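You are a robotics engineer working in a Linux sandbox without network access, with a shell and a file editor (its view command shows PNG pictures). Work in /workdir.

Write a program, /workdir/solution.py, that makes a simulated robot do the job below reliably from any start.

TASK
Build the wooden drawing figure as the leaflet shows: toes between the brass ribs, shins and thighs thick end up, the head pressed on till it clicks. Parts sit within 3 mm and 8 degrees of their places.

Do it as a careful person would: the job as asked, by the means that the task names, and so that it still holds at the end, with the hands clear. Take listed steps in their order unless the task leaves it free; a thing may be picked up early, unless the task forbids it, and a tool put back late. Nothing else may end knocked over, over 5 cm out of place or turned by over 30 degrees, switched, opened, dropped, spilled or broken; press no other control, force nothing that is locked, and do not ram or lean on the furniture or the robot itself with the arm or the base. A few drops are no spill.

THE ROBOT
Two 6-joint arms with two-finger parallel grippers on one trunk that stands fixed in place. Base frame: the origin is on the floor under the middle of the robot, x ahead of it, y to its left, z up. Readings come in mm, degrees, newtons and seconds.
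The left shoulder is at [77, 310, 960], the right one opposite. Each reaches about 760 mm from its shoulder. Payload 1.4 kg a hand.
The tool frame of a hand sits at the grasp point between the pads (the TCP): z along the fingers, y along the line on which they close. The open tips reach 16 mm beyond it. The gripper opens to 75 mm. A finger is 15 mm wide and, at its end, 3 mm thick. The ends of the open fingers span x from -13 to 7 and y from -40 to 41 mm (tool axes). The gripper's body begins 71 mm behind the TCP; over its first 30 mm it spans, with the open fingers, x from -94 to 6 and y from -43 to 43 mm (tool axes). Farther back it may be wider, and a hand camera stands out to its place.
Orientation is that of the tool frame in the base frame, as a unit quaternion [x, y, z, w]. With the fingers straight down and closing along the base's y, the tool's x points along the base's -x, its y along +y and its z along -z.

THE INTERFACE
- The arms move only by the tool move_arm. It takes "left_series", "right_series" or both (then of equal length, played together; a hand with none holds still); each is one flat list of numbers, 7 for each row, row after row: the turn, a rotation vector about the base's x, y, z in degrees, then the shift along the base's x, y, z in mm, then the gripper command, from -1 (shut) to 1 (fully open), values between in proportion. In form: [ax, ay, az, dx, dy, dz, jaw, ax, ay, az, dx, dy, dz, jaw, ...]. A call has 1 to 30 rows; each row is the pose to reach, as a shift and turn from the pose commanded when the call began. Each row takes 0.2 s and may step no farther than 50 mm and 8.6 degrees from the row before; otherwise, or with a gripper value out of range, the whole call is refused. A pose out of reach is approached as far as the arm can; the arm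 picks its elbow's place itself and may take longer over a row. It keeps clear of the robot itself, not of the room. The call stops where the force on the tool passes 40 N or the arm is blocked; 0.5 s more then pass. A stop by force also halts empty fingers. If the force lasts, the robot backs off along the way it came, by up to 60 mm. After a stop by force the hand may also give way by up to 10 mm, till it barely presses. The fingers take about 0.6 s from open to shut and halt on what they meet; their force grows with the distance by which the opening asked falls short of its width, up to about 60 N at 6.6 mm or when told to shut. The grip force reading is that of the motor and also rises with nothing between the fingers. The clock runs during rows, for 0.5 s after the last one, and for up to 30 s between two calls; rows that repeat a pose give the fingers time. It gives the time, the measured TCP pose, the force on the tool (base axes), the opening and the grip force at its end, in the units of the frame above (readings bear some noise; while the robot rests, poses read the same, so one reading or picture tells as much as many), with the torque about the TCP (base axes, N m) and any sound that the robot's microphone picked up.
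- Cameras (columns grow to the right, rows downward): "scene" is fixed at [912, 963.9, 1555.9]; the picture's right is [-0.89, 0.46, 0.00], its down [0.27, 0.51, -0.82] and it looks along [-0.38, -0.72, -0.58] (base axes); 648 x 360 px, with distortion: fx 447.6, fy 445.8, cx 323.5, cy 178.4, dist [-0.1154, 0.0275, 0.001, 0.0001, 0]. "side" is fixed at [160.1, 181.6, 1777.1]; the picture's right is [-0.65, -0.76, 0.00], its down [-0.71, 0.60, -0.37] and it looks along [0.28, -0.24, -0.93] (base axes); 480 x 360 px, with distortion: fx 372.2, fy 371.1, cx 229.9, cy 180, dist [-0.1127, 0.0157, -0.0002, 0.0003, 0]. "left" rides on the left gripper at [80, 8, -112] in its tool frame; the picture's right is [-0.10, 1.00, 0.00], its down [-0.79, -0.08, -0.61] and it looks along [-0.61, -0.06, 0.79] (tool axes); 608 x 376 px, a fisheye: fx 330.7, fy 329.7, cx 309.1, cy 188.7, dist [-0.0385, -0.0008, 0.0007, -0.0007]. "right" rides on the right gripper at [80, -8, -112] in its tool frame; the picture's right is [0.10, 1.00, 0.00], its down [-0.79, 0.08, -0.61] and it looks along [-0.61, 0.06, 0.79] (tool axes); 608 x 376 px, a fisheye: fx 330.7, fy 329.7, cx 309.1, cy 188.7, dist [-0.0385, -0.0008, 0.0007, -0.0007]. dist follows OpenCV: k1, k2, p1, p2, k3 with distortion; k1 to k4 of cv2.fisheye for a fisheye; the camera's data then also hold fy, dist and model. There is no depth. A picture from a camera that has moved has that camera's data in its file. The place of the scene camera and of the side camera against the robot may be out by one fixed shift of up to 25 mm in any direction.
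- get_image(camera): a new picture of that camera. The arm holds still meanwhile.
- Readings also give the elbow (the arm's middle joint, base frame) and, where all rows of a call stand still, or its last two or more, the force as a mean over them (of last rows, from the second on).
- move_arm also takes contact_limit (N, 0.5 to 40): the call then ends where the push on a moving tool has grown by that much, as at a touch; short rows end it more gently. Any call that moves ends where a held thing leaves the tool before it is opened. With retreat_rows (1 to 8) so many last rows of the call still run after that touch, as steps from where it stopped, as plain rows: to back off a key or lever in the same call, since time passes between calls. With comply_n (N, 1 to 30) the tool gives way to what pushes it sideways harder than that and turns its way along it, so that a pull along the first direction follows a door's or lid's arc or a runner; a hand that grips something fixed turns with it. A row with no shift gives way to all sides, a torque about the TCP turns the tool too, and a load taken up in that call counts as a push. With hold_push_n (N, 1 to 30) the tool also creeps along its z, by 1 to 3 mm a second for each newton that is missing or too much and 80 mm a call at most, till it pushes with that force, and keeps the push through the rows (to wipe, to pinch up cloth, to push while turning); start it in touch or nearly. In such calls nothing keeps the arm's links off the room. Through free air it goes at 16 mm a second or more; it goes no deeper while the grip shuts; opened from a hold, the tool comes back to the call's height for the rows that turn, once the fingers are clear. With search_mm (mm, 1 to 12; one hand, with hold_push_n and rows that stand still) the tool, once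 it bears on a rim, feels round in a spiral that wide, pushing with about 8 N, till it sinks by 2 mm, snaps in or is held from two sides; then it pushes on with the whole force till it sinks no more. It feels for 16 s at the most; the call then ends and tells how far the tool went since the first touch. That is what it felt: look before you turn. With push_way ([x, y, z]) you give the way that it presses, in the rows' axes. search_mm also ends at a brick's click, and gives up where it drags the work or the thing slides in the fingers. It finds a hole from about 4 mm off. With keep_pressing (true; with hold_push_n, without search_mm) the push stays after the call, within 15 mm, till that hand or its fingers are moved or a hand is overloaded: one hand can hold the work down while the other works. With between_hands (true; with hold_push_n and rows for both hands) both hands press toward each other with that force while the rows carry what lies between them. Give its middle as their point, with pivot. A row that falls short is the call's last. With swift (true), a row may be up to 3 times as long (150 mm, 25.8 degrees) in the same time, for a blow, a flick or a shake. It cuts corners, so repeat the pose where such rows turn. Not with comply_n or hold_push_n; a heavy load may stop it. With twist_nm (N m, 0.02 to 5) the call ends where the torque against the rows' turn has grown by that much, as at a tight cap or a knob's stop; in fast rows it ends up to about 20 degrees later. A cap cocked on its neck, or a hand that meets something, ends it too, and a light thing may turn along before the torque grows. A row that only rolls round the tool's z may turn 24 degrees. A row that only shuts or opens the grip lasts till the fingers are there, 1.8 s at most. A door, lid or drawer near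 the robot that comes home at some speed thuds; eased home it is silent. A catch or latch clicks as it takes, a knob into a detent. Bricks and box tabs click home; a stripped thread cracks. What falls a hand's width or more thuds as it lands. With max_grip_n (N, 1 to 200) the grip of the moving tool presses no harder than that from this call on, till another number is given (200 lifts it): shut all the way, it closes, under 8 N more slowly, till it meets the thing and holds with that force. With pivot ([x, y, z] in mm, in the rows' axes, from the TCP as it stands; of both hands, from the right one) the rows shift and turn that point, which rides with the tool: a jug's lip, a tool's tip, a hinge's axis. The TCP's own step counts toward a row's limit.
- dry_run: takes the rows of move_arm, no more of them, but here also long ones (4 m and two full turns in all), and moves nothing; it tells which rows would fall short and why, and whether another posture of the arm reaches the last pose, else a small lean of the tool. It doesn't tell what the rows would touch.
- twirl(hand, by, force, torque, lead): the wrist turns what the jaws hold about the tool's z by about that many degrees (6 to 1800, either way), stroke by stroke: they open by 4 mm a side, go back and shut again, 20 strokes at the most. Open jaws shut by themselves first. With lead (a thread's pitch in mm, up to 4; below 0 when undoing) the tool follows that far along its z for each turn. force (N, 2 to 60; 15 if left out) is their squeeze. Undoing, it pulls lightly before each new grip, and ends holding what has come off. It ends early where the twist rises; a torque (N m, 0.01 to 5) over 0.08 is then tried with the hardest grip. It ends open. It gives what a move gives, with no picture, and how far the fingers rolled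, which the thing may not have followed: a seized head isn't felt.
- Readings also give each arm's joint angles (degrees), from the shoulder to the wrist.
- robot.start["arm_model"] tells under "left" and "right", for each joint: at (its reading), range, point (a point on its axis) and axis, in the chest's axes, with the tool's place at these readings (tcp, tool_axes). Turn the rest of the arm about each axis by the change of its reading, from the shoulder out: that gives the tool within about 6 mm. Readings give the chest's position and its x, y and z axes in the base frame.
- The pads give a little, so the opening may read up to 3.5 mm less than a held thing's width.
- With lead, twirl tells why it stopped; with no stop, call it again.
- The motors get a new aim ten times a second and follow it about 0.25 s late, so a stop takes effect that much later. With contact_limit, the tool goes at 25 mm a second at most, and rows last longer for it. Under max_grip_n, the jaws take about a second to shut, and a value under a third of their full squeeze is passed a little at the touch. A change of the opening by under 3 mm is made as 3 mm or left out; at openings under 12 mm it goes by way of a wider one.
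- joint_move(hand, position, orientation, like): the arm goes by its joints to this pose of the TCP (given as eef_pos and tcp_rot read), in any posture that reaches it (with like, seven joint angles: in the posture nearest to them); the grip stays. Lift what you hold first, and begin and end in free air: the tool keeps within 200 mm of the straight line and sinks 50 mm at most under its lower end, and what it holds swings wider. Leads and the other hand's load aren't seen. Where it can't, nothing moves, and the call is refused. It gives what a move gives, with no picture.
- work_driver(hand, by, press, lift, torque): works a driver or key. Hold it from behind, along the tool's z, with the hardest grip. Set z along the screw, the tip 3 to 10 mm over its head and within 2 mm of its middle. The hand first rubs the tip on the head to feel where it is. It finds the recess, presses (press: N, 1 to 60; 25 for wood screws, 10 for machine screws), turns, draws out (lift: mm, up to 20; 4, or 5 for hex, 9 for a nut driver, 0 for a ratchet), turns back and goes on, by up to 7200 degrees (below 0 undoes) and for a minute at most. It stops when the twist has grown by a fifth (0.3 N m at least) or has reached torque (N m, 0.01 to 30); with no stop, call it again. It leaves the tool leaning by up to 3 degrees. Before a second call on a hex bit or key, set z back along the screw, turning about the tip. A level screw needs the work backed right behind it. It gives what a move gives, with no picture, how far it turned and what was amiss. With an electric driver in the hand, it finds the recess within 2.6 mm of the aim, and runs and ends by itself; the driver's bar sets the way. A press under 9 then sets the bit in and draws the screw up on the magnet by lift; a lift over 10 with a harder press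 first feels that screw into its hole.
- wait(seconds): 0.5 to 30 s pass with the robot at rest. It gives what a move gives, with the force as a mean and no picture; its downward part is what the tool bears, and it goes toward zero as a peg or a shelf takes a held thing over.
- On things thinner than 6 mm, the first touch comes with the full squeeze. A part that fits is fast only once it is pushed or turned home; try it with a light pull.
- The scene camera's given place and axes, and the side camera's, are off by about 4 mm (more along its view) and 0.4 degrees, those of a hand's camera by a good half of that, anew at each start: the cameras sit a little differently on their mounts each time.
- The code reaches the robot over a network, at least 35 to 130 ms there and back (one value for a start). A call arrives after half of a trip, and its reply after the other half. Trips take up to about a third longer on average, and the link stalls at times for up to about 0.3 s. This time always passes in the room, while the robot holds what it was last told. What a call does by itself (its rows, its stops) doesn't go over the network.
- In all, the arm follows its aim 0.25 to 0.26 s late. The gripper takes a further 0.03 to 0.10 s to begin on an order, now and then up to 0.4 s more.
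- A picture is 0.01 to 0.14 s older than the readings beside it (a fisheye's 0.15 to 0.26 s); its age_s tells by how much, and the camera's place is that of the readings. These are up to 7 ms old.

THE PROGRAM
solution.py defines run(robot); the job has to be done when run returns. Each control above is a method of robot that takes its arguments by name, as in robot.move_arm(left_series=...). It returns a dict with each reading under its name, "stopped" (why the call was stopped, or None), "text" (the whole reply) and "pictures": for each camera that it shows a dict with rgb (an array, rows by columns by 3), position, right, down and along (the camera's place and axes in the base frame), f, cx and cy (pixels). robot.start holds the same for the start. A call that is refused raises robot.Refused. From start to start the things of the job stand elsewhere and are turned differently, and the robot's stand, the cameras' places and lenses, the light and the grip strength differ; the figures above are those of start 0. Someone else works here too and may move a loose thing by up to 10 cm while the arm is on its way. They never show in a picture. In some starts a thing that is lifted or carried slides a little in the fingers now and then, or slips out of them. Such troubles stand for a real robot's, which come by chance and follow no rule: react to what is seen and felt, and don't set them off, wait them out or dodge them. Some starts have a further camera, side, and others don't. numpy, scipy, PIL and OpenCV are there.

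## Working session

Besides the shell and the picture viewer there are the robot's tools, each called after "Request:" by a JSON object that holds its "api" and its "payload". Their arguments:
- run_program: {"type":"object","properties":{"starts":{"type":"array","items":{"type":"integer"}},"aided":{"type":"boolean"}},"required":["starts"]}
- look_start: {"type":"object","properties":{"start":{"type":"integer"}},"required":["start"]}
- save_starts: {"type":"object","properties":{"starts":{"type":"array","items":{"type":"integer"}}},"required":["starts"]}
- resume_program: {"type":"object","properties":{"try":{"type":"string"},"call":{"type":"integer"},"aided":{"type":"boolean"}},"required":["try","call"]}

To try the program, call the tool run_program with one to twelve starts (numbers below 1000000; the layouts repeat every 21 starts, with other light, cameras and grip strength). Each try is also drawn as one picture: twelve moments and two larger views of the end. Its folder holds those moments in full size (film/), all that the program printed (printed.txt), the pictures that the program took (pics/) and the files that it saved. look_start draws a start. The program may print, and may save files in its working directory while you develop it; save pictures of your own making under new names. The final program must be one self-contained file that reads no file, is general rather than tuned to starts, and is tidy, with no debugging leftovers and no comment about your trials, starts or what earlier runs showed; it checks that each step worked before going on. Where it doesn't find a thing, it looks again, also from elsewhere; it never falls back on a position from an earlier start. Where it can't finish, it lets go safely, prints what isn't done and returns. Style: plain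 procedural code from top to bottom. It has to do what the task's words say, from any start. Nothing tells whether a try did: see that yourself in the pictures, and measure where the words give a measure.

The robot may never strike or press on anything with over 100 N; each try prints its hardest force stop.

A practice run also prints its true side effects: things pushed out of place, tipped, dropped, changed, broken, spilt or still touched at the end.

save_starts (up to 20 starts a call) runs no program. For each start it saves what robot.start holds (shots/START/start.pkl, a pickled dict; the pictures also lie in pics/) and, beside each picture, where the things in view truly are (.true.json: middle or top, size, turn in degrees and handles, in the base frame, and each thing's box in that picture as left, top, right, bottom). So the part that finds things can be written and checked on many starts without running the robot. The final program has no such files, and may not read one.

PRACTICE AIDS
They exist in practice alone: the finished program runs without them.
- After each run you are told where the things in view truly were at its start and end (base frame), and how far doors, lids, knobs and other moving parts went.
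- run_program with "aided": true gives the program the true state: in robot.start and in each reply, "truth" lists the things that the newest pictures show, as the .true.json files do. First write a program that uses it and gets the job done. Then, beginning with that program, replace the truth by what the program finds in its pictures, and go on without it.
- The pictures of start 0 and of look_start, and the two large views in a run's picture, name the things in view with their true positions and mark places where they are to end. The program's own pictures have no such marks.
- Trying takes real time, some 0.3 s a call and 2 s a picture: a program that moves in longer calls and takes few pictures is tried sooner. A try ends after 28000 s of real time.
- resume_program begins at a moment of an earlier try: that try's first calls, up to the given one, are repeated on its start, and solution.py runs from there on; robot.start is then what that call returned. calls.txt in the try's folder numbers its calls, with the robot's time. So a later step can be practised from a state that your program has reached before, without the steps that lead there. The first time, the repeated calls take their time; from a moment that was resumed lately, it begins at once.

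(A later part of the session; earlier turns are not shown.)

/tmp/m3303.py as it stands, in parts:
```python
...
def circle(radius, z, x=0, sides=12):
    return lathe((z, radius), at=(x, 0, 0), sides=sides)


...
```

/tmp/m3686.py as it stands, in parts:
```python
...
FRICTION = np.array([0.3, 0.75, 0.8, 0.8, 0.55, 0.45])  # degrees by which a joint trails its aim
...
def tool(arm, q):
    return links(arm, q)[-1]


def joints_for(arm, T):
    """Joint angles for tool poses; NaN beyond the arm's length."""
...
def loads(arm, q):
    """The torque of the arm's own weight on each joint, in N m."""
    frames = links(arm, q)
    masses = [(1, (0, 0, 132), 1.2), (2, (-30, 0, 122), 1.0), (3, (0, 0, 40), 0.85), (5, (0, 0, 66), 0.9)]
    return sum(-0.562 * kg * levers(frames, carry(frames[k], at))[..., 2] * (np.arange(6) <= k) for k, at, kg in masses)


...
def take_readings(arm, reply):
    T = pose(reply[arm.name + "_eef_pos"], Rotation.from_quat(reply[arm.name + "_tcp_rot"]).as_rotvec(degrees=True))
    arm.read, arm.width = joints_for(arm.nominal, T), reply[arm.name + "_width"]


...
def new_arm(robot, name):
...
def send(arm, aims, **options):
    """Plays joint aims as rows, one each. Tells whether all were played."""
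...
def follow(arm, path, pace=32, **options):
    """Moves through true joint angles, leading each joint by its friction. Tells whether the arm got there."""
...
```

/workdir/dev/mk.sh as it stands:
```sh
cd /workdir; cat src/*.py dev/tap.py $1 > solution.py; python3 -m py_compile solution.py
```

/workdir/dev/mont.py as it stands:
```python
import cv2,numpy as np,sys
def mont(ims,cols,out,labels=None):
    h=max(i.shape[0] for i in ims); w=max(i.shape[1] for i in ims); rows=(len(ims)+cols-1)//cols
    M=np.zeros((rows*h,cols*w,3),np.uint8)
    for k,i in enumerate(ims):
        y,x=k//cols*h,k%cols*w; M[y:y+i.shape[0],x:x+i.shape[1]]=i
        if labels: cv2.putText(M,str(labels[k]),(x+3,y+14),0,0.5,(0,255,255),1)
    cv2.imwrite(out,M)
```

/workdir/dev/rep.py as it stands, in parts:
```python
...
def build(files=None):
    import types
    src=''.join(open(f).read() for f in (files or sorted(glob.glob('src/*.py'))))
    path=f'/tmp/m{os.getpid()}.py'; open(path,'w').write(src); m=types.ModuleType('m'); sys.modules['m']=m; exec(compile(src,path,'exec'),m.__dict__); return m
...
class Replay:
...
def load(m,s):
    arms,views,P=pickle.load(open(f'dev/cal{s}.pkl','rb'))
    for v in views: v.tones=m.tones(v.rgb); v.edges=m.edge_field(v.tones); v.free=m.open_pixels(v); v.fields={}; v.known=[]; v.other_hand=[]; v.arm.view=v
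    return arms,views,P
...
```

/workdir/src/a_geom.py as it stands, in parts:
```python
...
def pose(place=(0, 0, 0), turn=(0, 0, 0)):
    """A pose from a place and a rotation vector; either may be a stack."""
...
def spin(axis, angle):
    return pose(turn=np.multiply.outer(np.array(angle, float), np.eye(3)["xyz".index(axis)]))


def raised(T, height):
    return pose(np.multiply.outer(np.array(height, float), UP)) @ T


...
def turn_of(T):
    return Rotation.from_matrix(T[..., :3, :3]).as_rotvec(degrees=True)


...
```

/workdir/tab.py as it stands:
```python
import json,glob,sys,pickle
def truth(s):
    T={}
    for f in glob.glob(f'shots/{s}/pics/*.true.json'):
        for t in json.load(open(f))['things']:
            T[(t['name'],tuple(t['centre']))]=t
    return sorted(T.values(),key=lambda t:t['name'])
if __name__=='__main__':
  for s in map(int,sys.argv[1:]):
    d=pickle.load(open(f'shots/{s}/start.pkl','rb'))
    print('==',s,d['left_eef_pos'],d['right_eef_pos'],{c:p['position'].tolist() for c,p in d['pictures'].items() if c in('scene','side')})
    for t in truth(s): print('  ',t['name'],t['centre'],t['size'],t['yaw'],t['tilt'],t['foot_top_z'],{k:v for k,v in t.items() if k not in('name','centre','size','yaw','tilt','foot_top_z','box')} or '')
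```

View /tmp/v.png

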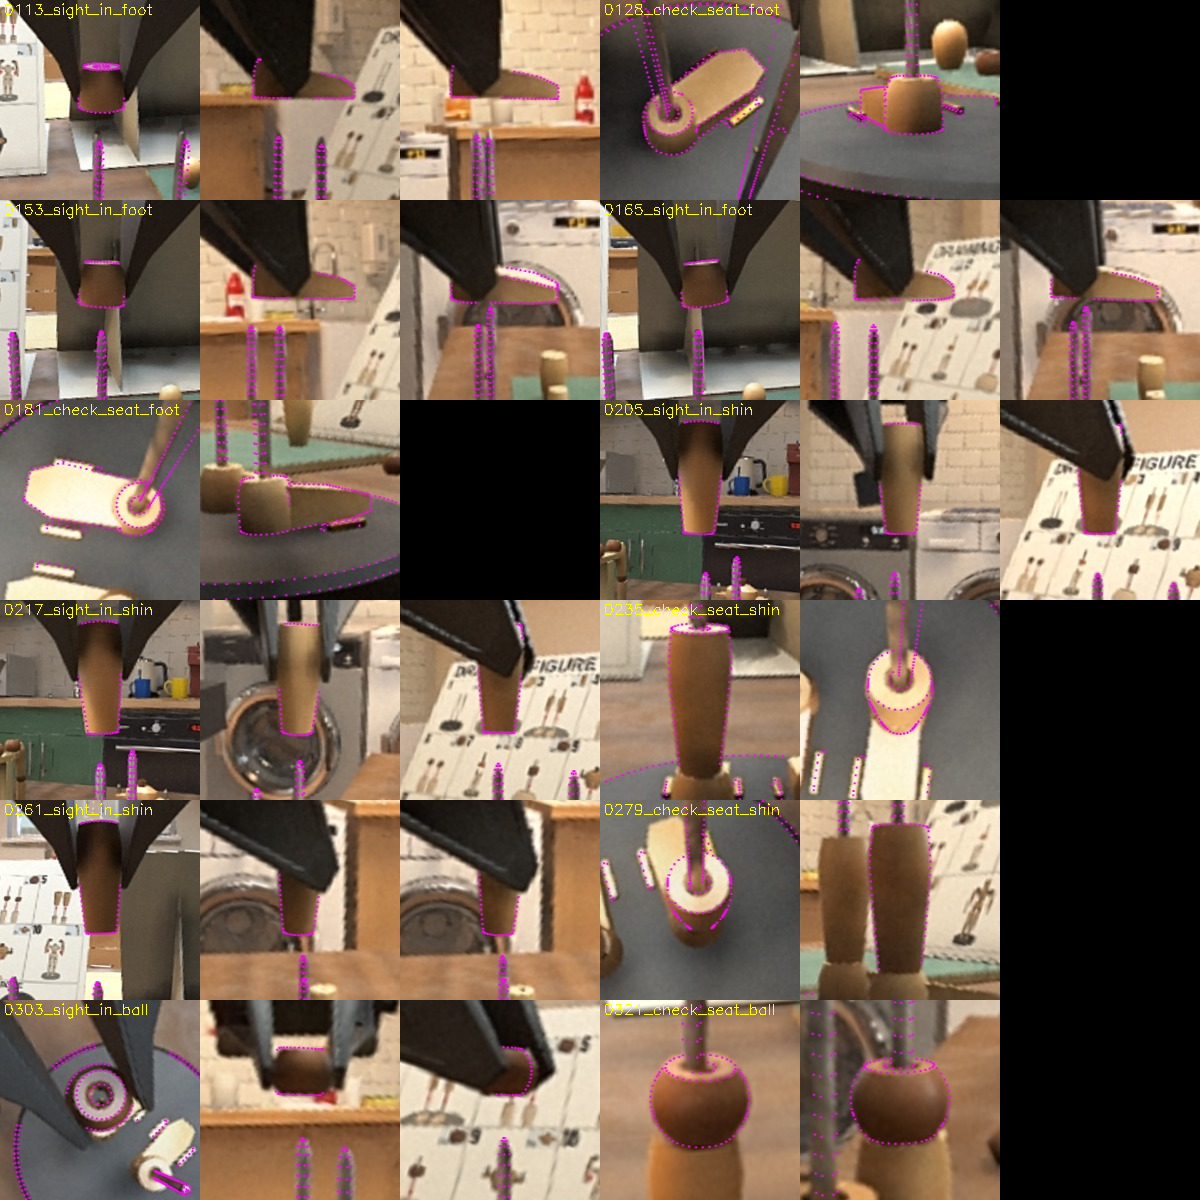

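```bash
cd /workdir; cat > dev/servo.py <<'E'
from rep import *
import matplotlib
E
cat > dev/servo.py <<'E'
from rep import *
m=build()
def data(run):
    r=Replay(run); arms={n:m.new_arm(r,n) for n in('left','right')}; rows=[]
    for i,(name,k,rep) in enumerate(r.log):
        if name!='move_arm': continue
        n='left' if 'left_series' in k else 'right'; a=arms[n]; R=np.reshape(k[n+'_series'],(-1,7)); S=m.tool(a.nominal,a.aim)
        P=m.pose(S[:3,3]+R[:,3:6],R[:,:3])@m.pose(turn=m.turn_of(S)); Q=m.joints_for(a.nominal,P); before=a.read; aim0=a.aim
        m.take_readings(a,rep); a.aim=Q[-1] if not rep['stopped'] else a.read
        rows.append(dict(i=i,n=n,Q=np.vstack([aim0,Q]),before=before,read=a.read,load=m.loads(a,a.read),force=np.array(rep[n+'_force']),jaw=R[-1,6],t=rep['clock'],pos=np.array(rep[n+'_eef_pos'])))
    return rows
if __name__=='__main__':
    rows=data(sys.argv[1]); lo,hi=map(int,sys.argv[2:4])
    np.set_printoptions(precision=2,formatter={'float':lambda v:'%6.2f'%v})
    for r in rows:
        if lo<=r['i']<=hi: print(r['i'],r['n'][0],len(r['Q']),'mv',r['read']-r['before'],'lag',r['Q'][-1]-r['read'],'ld',r['load'][1:4],'F',r['force'].round())
E
python3 dev/servo.py 014_start12 300 340; python3 - <<'E'
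import pickle
L=pickle.load(open('/workdir/runs/014_start12/log.pkl','rb')); print(L[335][2]['text'])
E
```

```text
302 r 22 mv [-89.00  17.39 -55.89  97.25  -7.40 -29.12] lag [ -0.22   0.64  -1.17   1.07   0.35  -0.23] ld [  5.71   5.79   0.24] F [ -2.00   4.00  -2.00]
303 l 8 mv [  0.37  -0.61   5.02  -6.21   0.91   0.32] lag [  0.28  -0.10   0.64  -0.37   0.41   0.46] ld [ 11.33   5.66   0.19] F [  0.00  -1.00   0.00]
304 l 7 mv [ -0.30  -0.05   0.90  -0.89  -0.52  -0.47] lag [ -0.14  -0.97   1.35  -1.45  -0.41  -0.13] ld [ 11.31   5.65   0.19] F [  5.00  -2.00   0.00]
305 l 5 mv [  0.00  -0.09   1.94  -2.21   0.33   0.08] lag [ -0.13  -0.86   0.18  -0.26   0.52   0.72] ld [ 11.27   5.62   0.20] F [  6.00  -3.00   0.00]
306 l 10 mv [ -0.06   1.72   3.14  -5.05   0.11   0.14] lag [ -0.12   0.63   0.45  -0.59   0.42   0.66] ld [ 11.35   5.50   0.21] F [  1.00   0.00   2.00]
307 l 11 mv [ -0.02   2.43   2.54  -4.83   0.03  -0.09] lag [ -0.14   0.81   0.67  -1.12   0.30  -0.32] ld [ 11.44   5.33   0.20] F [ -0.00  -0.00   2.00]
308 l 12 mv [ -0.08   3.15   2.12  -5.37  -0.11  -0.10] lag [ -0.13   0.84   0.57  -1.04  -0.68  -0.33] ld [ 11.55   5.11   0.21] F [  0.00   1.00   1.00]
309 l 8 mv [ -0.05   0.04   0.42  -0.47  -0.60  -0.37] lag [ -0.07   0.80   0.14  -0.57  -0.09   0.04] ld [ 11.53   5.09   0.21] F [ -2.00   1.00   1.00]
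310 l 17 mv [  0.60  -8.56 -11.73  20.45   0.10   0.37] lag [  0.13  -0.90  -0.60   0.59  -0.17   0.58] ld [ 11.22   5.71   0.20] F [  4.00  -3.00  -2.00]
311 l 27 mv [ 79.29 -41.20  27.54  10.03 -31.13  99.34] lag [  0.63  -0.32   0.50  -0.15  -0.43   1.09] ld [  5.59   5.85   0.31] F [  2.00   1.00   2.00]
312 r 8 mv [ -0.09   0.07  -0.37   0.20  -0.07  -0.09] lag [ -0.13   0.56  -0.80   0.87   0.41  -0.14] ld [  5.72   5.79   0.25] F [ -2.00   2.00  -2.00]
313 r 31 mv [102.49  20.76   3.88 -43.00  31.53  51.77] lag [  0.22   0.88   0.30   0.87   0.20   0.17] ld [  8.92   5.91   0.68] F [ -2.00  -3.00   1.00]
314 r 7 mv [ -2.58   5.19   3.88  -3.15   7.50   5.46] lag [ -0.19   0.68   0.79  -1.18  -0.65  -0.57] ld [  9.12   5.39   0.53] F [  0.00   0.00   2.00]
317 r 31 mv [-30.80  -2.16  13.80 -15.05 -92.81 -139.69] lag [ -0.03   0.81   0.47  -0.45  -0.43  -0.21] ld [  8.21   4.78   0.56] F [ -0.00  -1.00   2.00]
318 r 2 mv [ -0.04   0.13  -0.15   0.31  -0.06  -0.17] lag [  0.02   0.68   0.62  -0.75  -0.36  -0.04] ld [  8.22   4.77   0.56] F [  1.00  -1.00   2.00]
321 r 30 mv [-69.03 -24.26 -21.69  61.21  53.98  82.92] lag [ -0.11  -0.56  -0.80   0.69   0.23   0.31] ld [  5.67   5.79   0.26] F [  0.00  -1.00  -0.00]
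322 l 30 mv [-71.86  59.75 -33.33 -49.19   4.77 -18.44] lag [ -0.07   0.94   0.06  -0.13  -0.30  -0.17] ld [ 13.43   6.07   0.88] F [ -3.00   2.00   2.00]
325 l 23 mv [  7.25   9.48 -16.36  25.24  39.26 112.75] lag [  0.34   0.80  -0.26   0.55   0.58   0.67] ld [ 13.79   5.78   0.39] F [ -8.00   1.00   2.00]
328 l 31 mv [ 65.12 -68.67  49.51  23.32 -43.67 -93.68] lag [  0.28  -0.61   0.49   0.47  -0.62  -0.47] ld [  5.68   5.86   0.32] F [  3.00   2.00   2.00]
329 l 2 mv [  0.00   0.00   0.00   0.00   0.00   0.00] lag [  0.28  -0.61   0.49   0.47  -0.62  -0.47] ld [  5.68   5.86   0.32] F [  3.00   3.00   1.00]
330 r 8 mv [ -0.00  -0.22  -0.17   0.03   0.22   0.13] lag [ -0.10  -0.34  -0.63   0.66   0.01   0.18] ld [  5.64   5.80   0.27] F [  1.00   0.00  -2.00]
331 r 31 mv [ 76.10  64.73 -48.43 -47.77 -25.08 -23.22] lag [ -0.02   1.42  -1.03  -0.71  -0.51  -0.74] ld [ 14.24   6.46   1.00] F [ -3.00  -2.00   1.00]
332 r 5 mv [  2.55   4.85   0.61  -6.17  -0.46  -0.65] lag [  0.07   1.56  -0.28  -0.51   0.07  -0.08] ld [ 14.43   6.35   1.01] F [  1.00  -0.00   2.00]
335 r 15 mv [ -0.01   5.63  -1.45  -4.62  -0.47  -0.47] lag [  0.10   0.77   0.24  -0.69  -0.36  -0.34] ld [ 14.58   6.24   1.02] F [ -2.00  -2.00   2.00]
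336 r 13 mv [ -0.02  -4.11   1.54   4.74  -0.08  -0.25] lag [  0.10  -1.53  -0.15   0.82  -0.19  -0.01] ld [ 14.43   6.27   0.98] F [  2.00   2.00  -2.00]
clock: 786.9
left_eef_pos: [232.2, 509.6, 1001.1]
left_tcp_rot: [-0.401, 0.91, 0.046, 0.09]
left_force: [2.4, 1.0, 0.8]
left_mean force: [1.99, 1.86, 1.16]
left_ft_torque: [0.03, -0.05, -0.05]
left_width: 29.7
left_finger_force: 0.0
left_joint angles: [-50.1, -1.2, 0.0, 100.1, 69.4, 90.2, -2.5]
left_elbow: [69.0, 311.0, 1224.0]
right_eef_pos: [596.7, 49.1, 746.4]
right_tcp_rot: [-0.491, 0.77, 0.21, 0.35]
right_force: [-1.9, -1.6, 1.7]
right_mean force: [-0.98, -0.5, 1.18]
right_ft_torque: [-0.07, 0.05, -0.05]
right_width: 30.0
right_finger_force: 0.1
right_joint angles: [28.2, 74.1, 0.0, 50.0, 13.6, 64.5, -26.9]
right_elbow: [301.1, -170.0, 1033.0]
right joints allow a turn about the tool's z of: [150.0, -90.0]
chest position: [0.0, 0.1, 960.0]
chest axes: [[1.0, 0.0, 0.0], [0.0, 1.0, 0.0], [0.0, 0.0, 1.0]]
```

```bash
cd /workdir; cat > dev/servo2.py <<'E'
from servo import *
rows=[r for run in sys.argv[1:] for r in data(run)]
def plot(x,y,c,title,W=400,H=200,yr=(-2,2)):
    im=np.full((H,W,3),255,np.uint8); x=np.array(x); lo,hi=x.min(),x.max()
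    for g in np.arange(-2,2.1,.5): cv2.line(im,(0,int((yr[1]-g)/(yr[1]-yr[0])*H)),(W,int((yr[1]-g)/(yr[1]-yr[0])*H)),(150,150,150) if g==0 else (225,225,225))
    for a,b,k in zip(x,y,c): cv2.circle(im,(int((a-lo)/(hi-lo+1e-9)*(W-10))+5,int((yr[1]-b)/(yr[1]-yr[0])*H)),2,k,-1)
    cv2.putText(im,f'{title} {lo:.2f}..{hi:.2f}',(3,12),0,.4,(0,0,0)); cv2.rectangle(im,(0,0),(W-1,H-1),(0,0,0)); return im
ims=[]
for j in range(6):
    X=[]
    for r in rows:
        d=np.diff(r['Q'][:,j]); nz=np.flatnonzero(abs(d)>.005)
        if len(nz)<2 or abs(r['read'][j]-r['before'][j])<.5: continue
        v=d[nz[-1]]
        if abs(v)<0.015 or d[nz[-2]]*v<0: continue
        X.append((np.log10(abs(v)),r['read'][j],r['load'][j],r['Q'][-1,j]-r['read'][j],np.sign(v),r['n']=='left'))
    X=np.array(X); c=[((255,0,0) if l else (255,160,0)) if s>0 else ((0,0,255) if l else (0,160,255)) for s,l in X[:,4:6]]
    ims+=[plot(X[:,k],X[:,3],c,f'j{j+1} vs '+t) for k,t in enumerate(('log speed','angle','load'))]
mont(ims,3,'/tmp/v.png')
E
python3 dev/servo2.py 014_start12
```

```text
(no output)
```

View /tmp/v.png

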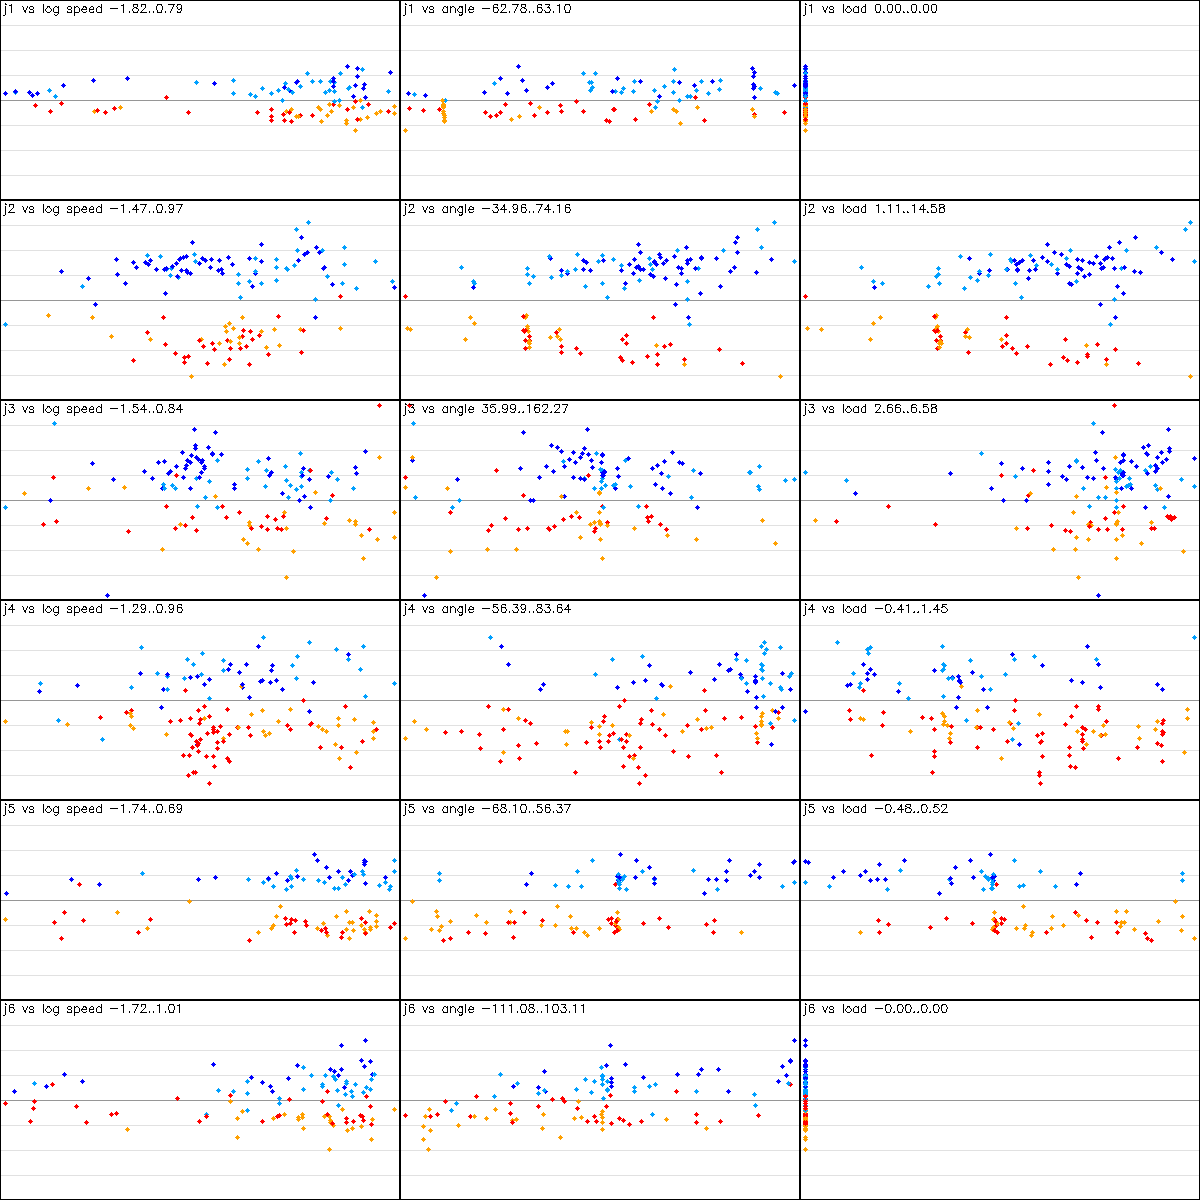

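```bash
cd /workdir; cat dev/t_servo.py | head -30; cat > dev/t_servo2.py <<'E'


def _run(robot):
    arm = new_arm(robot, 'left'); out = []
    def raw(tag, Q):
        send(arm, np.array(Q)); out.append((tag, np.array(Q)[-1], arm.read.copy()))
    for T in (pose((480, 150, 980)) @ spin('z', -20) @ spin('y', 130), pose((620, 200, 900)) @ spin('z', -15) @ spin('y', 135)):
        J = lambda dz: joints_for(arm.nominal, raised(T, dz))
        follow(arm, [J(20)]); raw('go', J(np.linspace(20, 0, 5)))
        for k in range(1, 25): raw('one', [J(-k)])
        for k in range(3):
            take_readings(arm, robot.wait(seconds=1)); out.append(('wait', arm.aim, arm.read.copy()))
        for rows in (1, 2, 4, 8):
            raw('up', J(np.linspace(-20, 30, 5))); raw('up', J(np.linspace(30, 10, 3)))
            for k in range(6): raw(f'r{rows}', J(10 - 8 * k - 8 * np.arange(1, rows + 1) / rows))
        F = FRICTION
        for name, amp in (('d1', np.linspace(2, 0.2, 10)), ('d2', np.repeat(np.linspace(1.8, 0.3, 6), 2)), ('d3', np.linspace(3, 0.3, 20))):
            sign = (-1.) ** (np.arange(len(amp)) // (2 if name == 'd2' else 1))
            for k in range(8):
                q = J(-3 * k * (-1) ** k); raw(name, np.vstack([[q], q + (amp * sign)[:, None] * F * (1, 1, -1, 1, 1, 1), [q]]))
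    _pickle.dump(out, open('out.pkl', 'wb'))
E
sh dev/mk.sh dev/t_servo2.py
```

```text
import pickle
def ori(p,yaw,pitch): return pose(p)@spin('z',yaw)@spin('y',180-pitch)
class Tap:
    def __init__(s,r): s.r=r; s.start=r.start
    def move_arm(s,**k): s.last=s.r.move_arm(**k); return s.last
def run(robot):
    LOG=[]; robot=Tap(robot); rng=np.random.default_rng(0)
    arm=new_arm(robot,'right'); n=arm.name
    def rec(tag): r=robot.last; LOG.append((tag,arm.aim.copy(),arm.read.copy(),np.array(r[n+'_joint angles'])[[0,1,3,4,5,6]],r[n+'_eef_pos'],r[n+'_tcp_rot']))
    follow(arm,[joints_for(arm,ori((450,-200,980),20,30))]); rec('go')
    for k in range(4): send(arm,np.array([arm.aim]*2)); rec('rest')
    for s in(1,-1):
        for k in range(22): send(arm,np.array([arm.aim+s*FRICTION/0.75*0.14])); rec('stair')
    for s in(1,-1,1,-1):
        send(arm,np.array([arm.aim+s*FRICTION*2.3])); rec('flip')
        for k in range(2): send(arm,np.array([arm.aim])); rec('rest')
    for s in(1,-1,1,-1):
        send(arm,arm.aim+s*FRICTION*2.3*np.array([.6,.75,.85,.9,.95,1])[:,None]); rec('slowflip')
        for k in range(2): send(arm,np.array([arm.aim])); rec('rest')
    for j in(0,1,2,3):
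        for s in(1,-1):
            send(arm,np.array([arm.aim+s*FRICTION*2.2*np.eye(6)[j]])); rec(f'f{j}')
            for k in range(5): send(arm,np.array([arm.aim+s*0.07*np.eye(6)[j]])); rec(f's{j}')
    pickle.dump(LOG,open('log.pkl','wb'))
```

Request:
{"api": "run_program", "payload": {"starts": [12]}}

```text
start 12: the program ran to its end; ended at 323 s after 170 calls; force stops 0; side effects: none; picture: runs/015_start12/film.png
truly, at the start (base frame, mm): figure stand middle [470.0, -29.0, 817.0], turned 85.0 degrees; wooden foot middle [529.0, 416.0, 738.0], turned -174.0 degrees; wooden foot middle [510.0, 217.0, 747.0], turned -2.0 degrees; wooden shin middle [460.0, 185.0, 759.0], turned -90.0 degrees; wooden shin middle [530.0, 305.0, 759.0], turned -90.0 degrees; small joint ball middle [407.0, 178.0, 739.0], turned -180.0 degrees; small joint ball middle [371.0, 22.0, 736.0], turned -56.0 degrees; wooden thigh middle [596.0, 169.0, 766.0], turned 44.0 degrees; wooden thigh middle [460.0, 245.0, 766.0], turned -90.0 degrees; small joint ball middle [388.0, 358.0, 736.0], turned 166.0 degrees; small joint ball middle [594.0, 50.0, 736.0], turned -125.0 degrees; wooden pelvis middle [372.0, -260.0, 739.0], turned -111.0 degrees; large waist ball middle [579.0, -198.0, 747.0], turned 50.0 degrees; wooden chest middle [483.0, -495.0, 759.0], turned 172.0 degrees; wooden arm middle [622.0, -331.0, 811.0], turned -90.0 degrees; wooden arm middle [622.0, -276.0, 811.0], turned 90.0 degrees
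truly, at the end (base frame, mm): figure stand middle [470.0, -29.0, 817.0], turned 85.0 degrees; wooden foot middle [529.0, 416.0, 738.0], turned -174.0 degrees; wooden foot middle [510.0, 217.0, 747.0], turned -2.0 degrees; wooden shin middle [460.0, 185.0, 759.0], turned -90.0 degrees; wooden shin middle [530.0, 305.0, 759.0], turned -90.0 degrees; small joint ball middle [407.0, 178.0, 739.0], turned -180.0 degrees; small joint ball middle [371.0, 22.0, 736.0], turned -56.0 degrees; wooden thigh middle [596.0, 169.0, 766.0], turned 44.0 degrees; wooden thigh middle [460.0, 245.0, 766.0], turned -90.0 degrees; small joint ball middle [388.0, 358.0, 736.0], turned 166.0 degrees; small joint ball middle [594.0, 50.0, 736.0], turned -125.0 degrees; wooden pelvis middle [372.0, -260.0, 739.0], turned -111.0 degrees; large waist ball middle [579.0, -198.0, 747.0], turned 50.0 degrees; wooden chest middle [483.0, -495.0, 759.0], turned 172.0 degrees; wooden arm middle [622.0, -331.0, 811.0], turned -90.0 degrees; wooden arm middle [622.0, -276.0, 811.0], turned 90.0 degrees
```

```bash
cd /workdir; cat > /tmp/s.py <<'E'
import sys; sys.path.insert(0,'/workdir/dev')
from rep import *
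m=build(); r=Replay('015_start12'); a=m.new_arm(r,'left'); O=pickle.load(open(r.dir+'/out.pkl','rb'))
import itertools
for tag,g in itertools.groupby([o for o in O if o[0] not in('up',)],key=lambda o:o[0]):
    g=list(g); L=np.array([o[1]-o[2] for o in g]); D=np.array([(m.tool(a.nominal,o[2])-m.tool(a.nominal,o[1]))[:3,3] for o in g])
    if tag=='go': print('-----',g[0][1].round()); continue
    f=lambda v:' '.join('%4d'%round(x*100) for x in v)
    if tag=='one':
        for j in(1,2,3): print(tag,'j%d'%(j+1),f(L[:,j]))
        print(tag,'dz',f(D[:,2]/10)); print(tag,'dx',f(D[:,0]/10))
    else: print(tag,'j2',f(L[:,1]),'| j3',f(L[:,2]),'| j4',f(L[:,3]),'| xyz',D.mean(0).round(1),D.std(0).round(1))
E
python3 /tmp/s.py
```

```text
----- [-20.   5. 111.  14.   0.   0.]
one j2   79   84   61   65   72   77   64   65   69   59   59   58   57   57   63   60   55   49   48   58   63   54   46   51
one j3   30   48   63   74   47   41   64   81   57   64   73   64   59   57   72   61   73   92   91   73   67   55   79   76
one j4  -54  -77  -79 -111  -79  -79  -90 -106  -96  -83  -92  -82  -86  -74  -95  -81  -88 -101  -99  -91  -90  -63  -85  -97
one dz   65   75   68   70   65   65   68   76   65   66   70   66   60   62   71   65   68   73   72   69   69   61   66   64
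one dx   -5   -5    3   -3   -6   -6   -2    1   -5    2    3    6    1    4    4    3    7   12   10    6    3    6   12    7
wait j2   52   52   52 | j3   70   65   63 | j4  -92  -87  -85 | xyz [0.5 1.  6. ] [0.  0.  0.1]
r1 j2    9   48   57   48   64   69 | j3   59   86   67   79   40   36 | j4  -75 -104  -83  -87  -65  -60 | xyz [0.5 0.9 5.8] [0.4 0.6 1.4]
r2 j2   39   68   78   67   72   80 | j3   22   35   41   63   50   42 | j4  -56  -84  -79  -90  -66  -82 | xyz [-0.2  1.3  5.9] [0.7 0.3 1.4]
r4 j2   11   46   61   57   56   67 | j3   59   71   69   43   62   57 | j4  -67  -77  -90  -60  -78  -69 | xyz [0.5 0.7 5.9] [0.2 0.3 1.3]
r8 j2    7   38   61   67   74   59 | j3   50   72   31   68   67   52 | j4  -62  -90  -52  -95 -102  -71 | xyz [0.2 0.7 5.6] [0.2 0.2 1.7]
d1 j2   -9   -5    3   -5   -4   -2  -21  -37 | j3  -25  -12  -39  -35   14  -29   12   13 | j4    8    4   22   12  -29    3    6  -17 | xyz [-0.4  0.1 -1.6] [0.7 0.3 0.8]
d2 j2  -30  -29  -11   -7  -23   -1   -2  -38 | j3   38    2   -3    3   14   11  -14   20 | j4  -43  -10  -38  -36    0  -26   30  -13 | xyz [-0.2 -0.1 -1.1] [0.7 0.5 0.8]
d3 j2  -18  -13   -5   -8   -8    6   12  -15 | j3    9    2   -9   -7  -32  -32    0   10 | j4  -13  -29    2  -13   27   -4  -26  -22 | xyz [-0.6  0.2 -1.2] [0.4 0.4 0.7]
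----- [-9. 39. 79. 17.  4.  4.]
one j2   73   77   83   82   74   67   77   74   74   80   75   77   72   83   64   64   71   72   80   86   71   74   84   88
one j3   74   68   57   53   64   84   65   68   67   62   61   72   84   83   88   88   55   38   43   46   46   56   45   51
one j4 -100  -98  -90  -91  -95 -107  -94  -98  -93  -93  -92 -105 -108 -107  -92  -93  -82  -65  -78  -88  -83  -86  -69  -81
one dz   96   96   95   92   91   94   95   93   93   95   90   96   99  109   97   97   85   78   86   91   78   87   93   99
one dx    5    4    2    0    3    7    5    5    6    5    5    6    9   11   17   16    6    4    3    2    1    7    9    9
wait j2   89   90   86 | j3   45   39   39 | j4  -75  -70  -66 | xyz [ 0.8 -0.   9.5] [0.  0.  0.2]
r1 j2   -9   42   83   74   75   94 | j3  110   81   73   88   70   53 | j4 -105 -101  -97 -118  -85  -98 | xyz [ 1.  -0.4  8.6] [0.3 0.4 2.3]
r2 j2   22   70   77   91   83  103 | j3   96   83   62   48   90   32 | j4 -100  -94  -95  -91 -114  -75 | xyz [ 1.  -0.   9.4] [0.5 0.2 1.6]
r4 j2   20   69   70   69   90   79 | j3   35   43   95   61   53   72 | j4  -73  -68  -95  -61  -83 -108 | xyz [ 0.9 -0.3  8.3] [0.9 0.4 2.7]
r8 j2   26   68   89   70   86   77 | j3   63   61   59   79   66   31 | j4  -92  -85 -104 -106  -93  -49 | xyz [ 0.7 -0.4  8.5] [0.5 0.2 1.9]
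d1 j2  -57  -51    0  -64   -3  -38   -2  -44 | j3   -4    2  -12   17  -11  -55    1    4 | j4   -6   -6    8   -7   22   38   -3  -26 | xyz [-0.5  0.3 -3.5] [0.5 0.5 2.4]
d2 j2  -24  -19  -11    8   -6  -27  -34  -38 | j3   15   -4  -11  -21  -26    9    9   13 | j4  -10   -7  -17  -26   -9  -48  -16  -17 | xyz [-0.9  0.5 -2.4] [0.7 0.2 0.6]
d3 j2   -4  -19  -14  -23  -14   -9   -9   -1 | j3  -25  -11   14    4  -22  -22    6    3 | j4  -28   26  -45    0   16    2   -2   -7 | xyz [-0.5  0.3 -1.7] [0.7 0.4 0.9]
```

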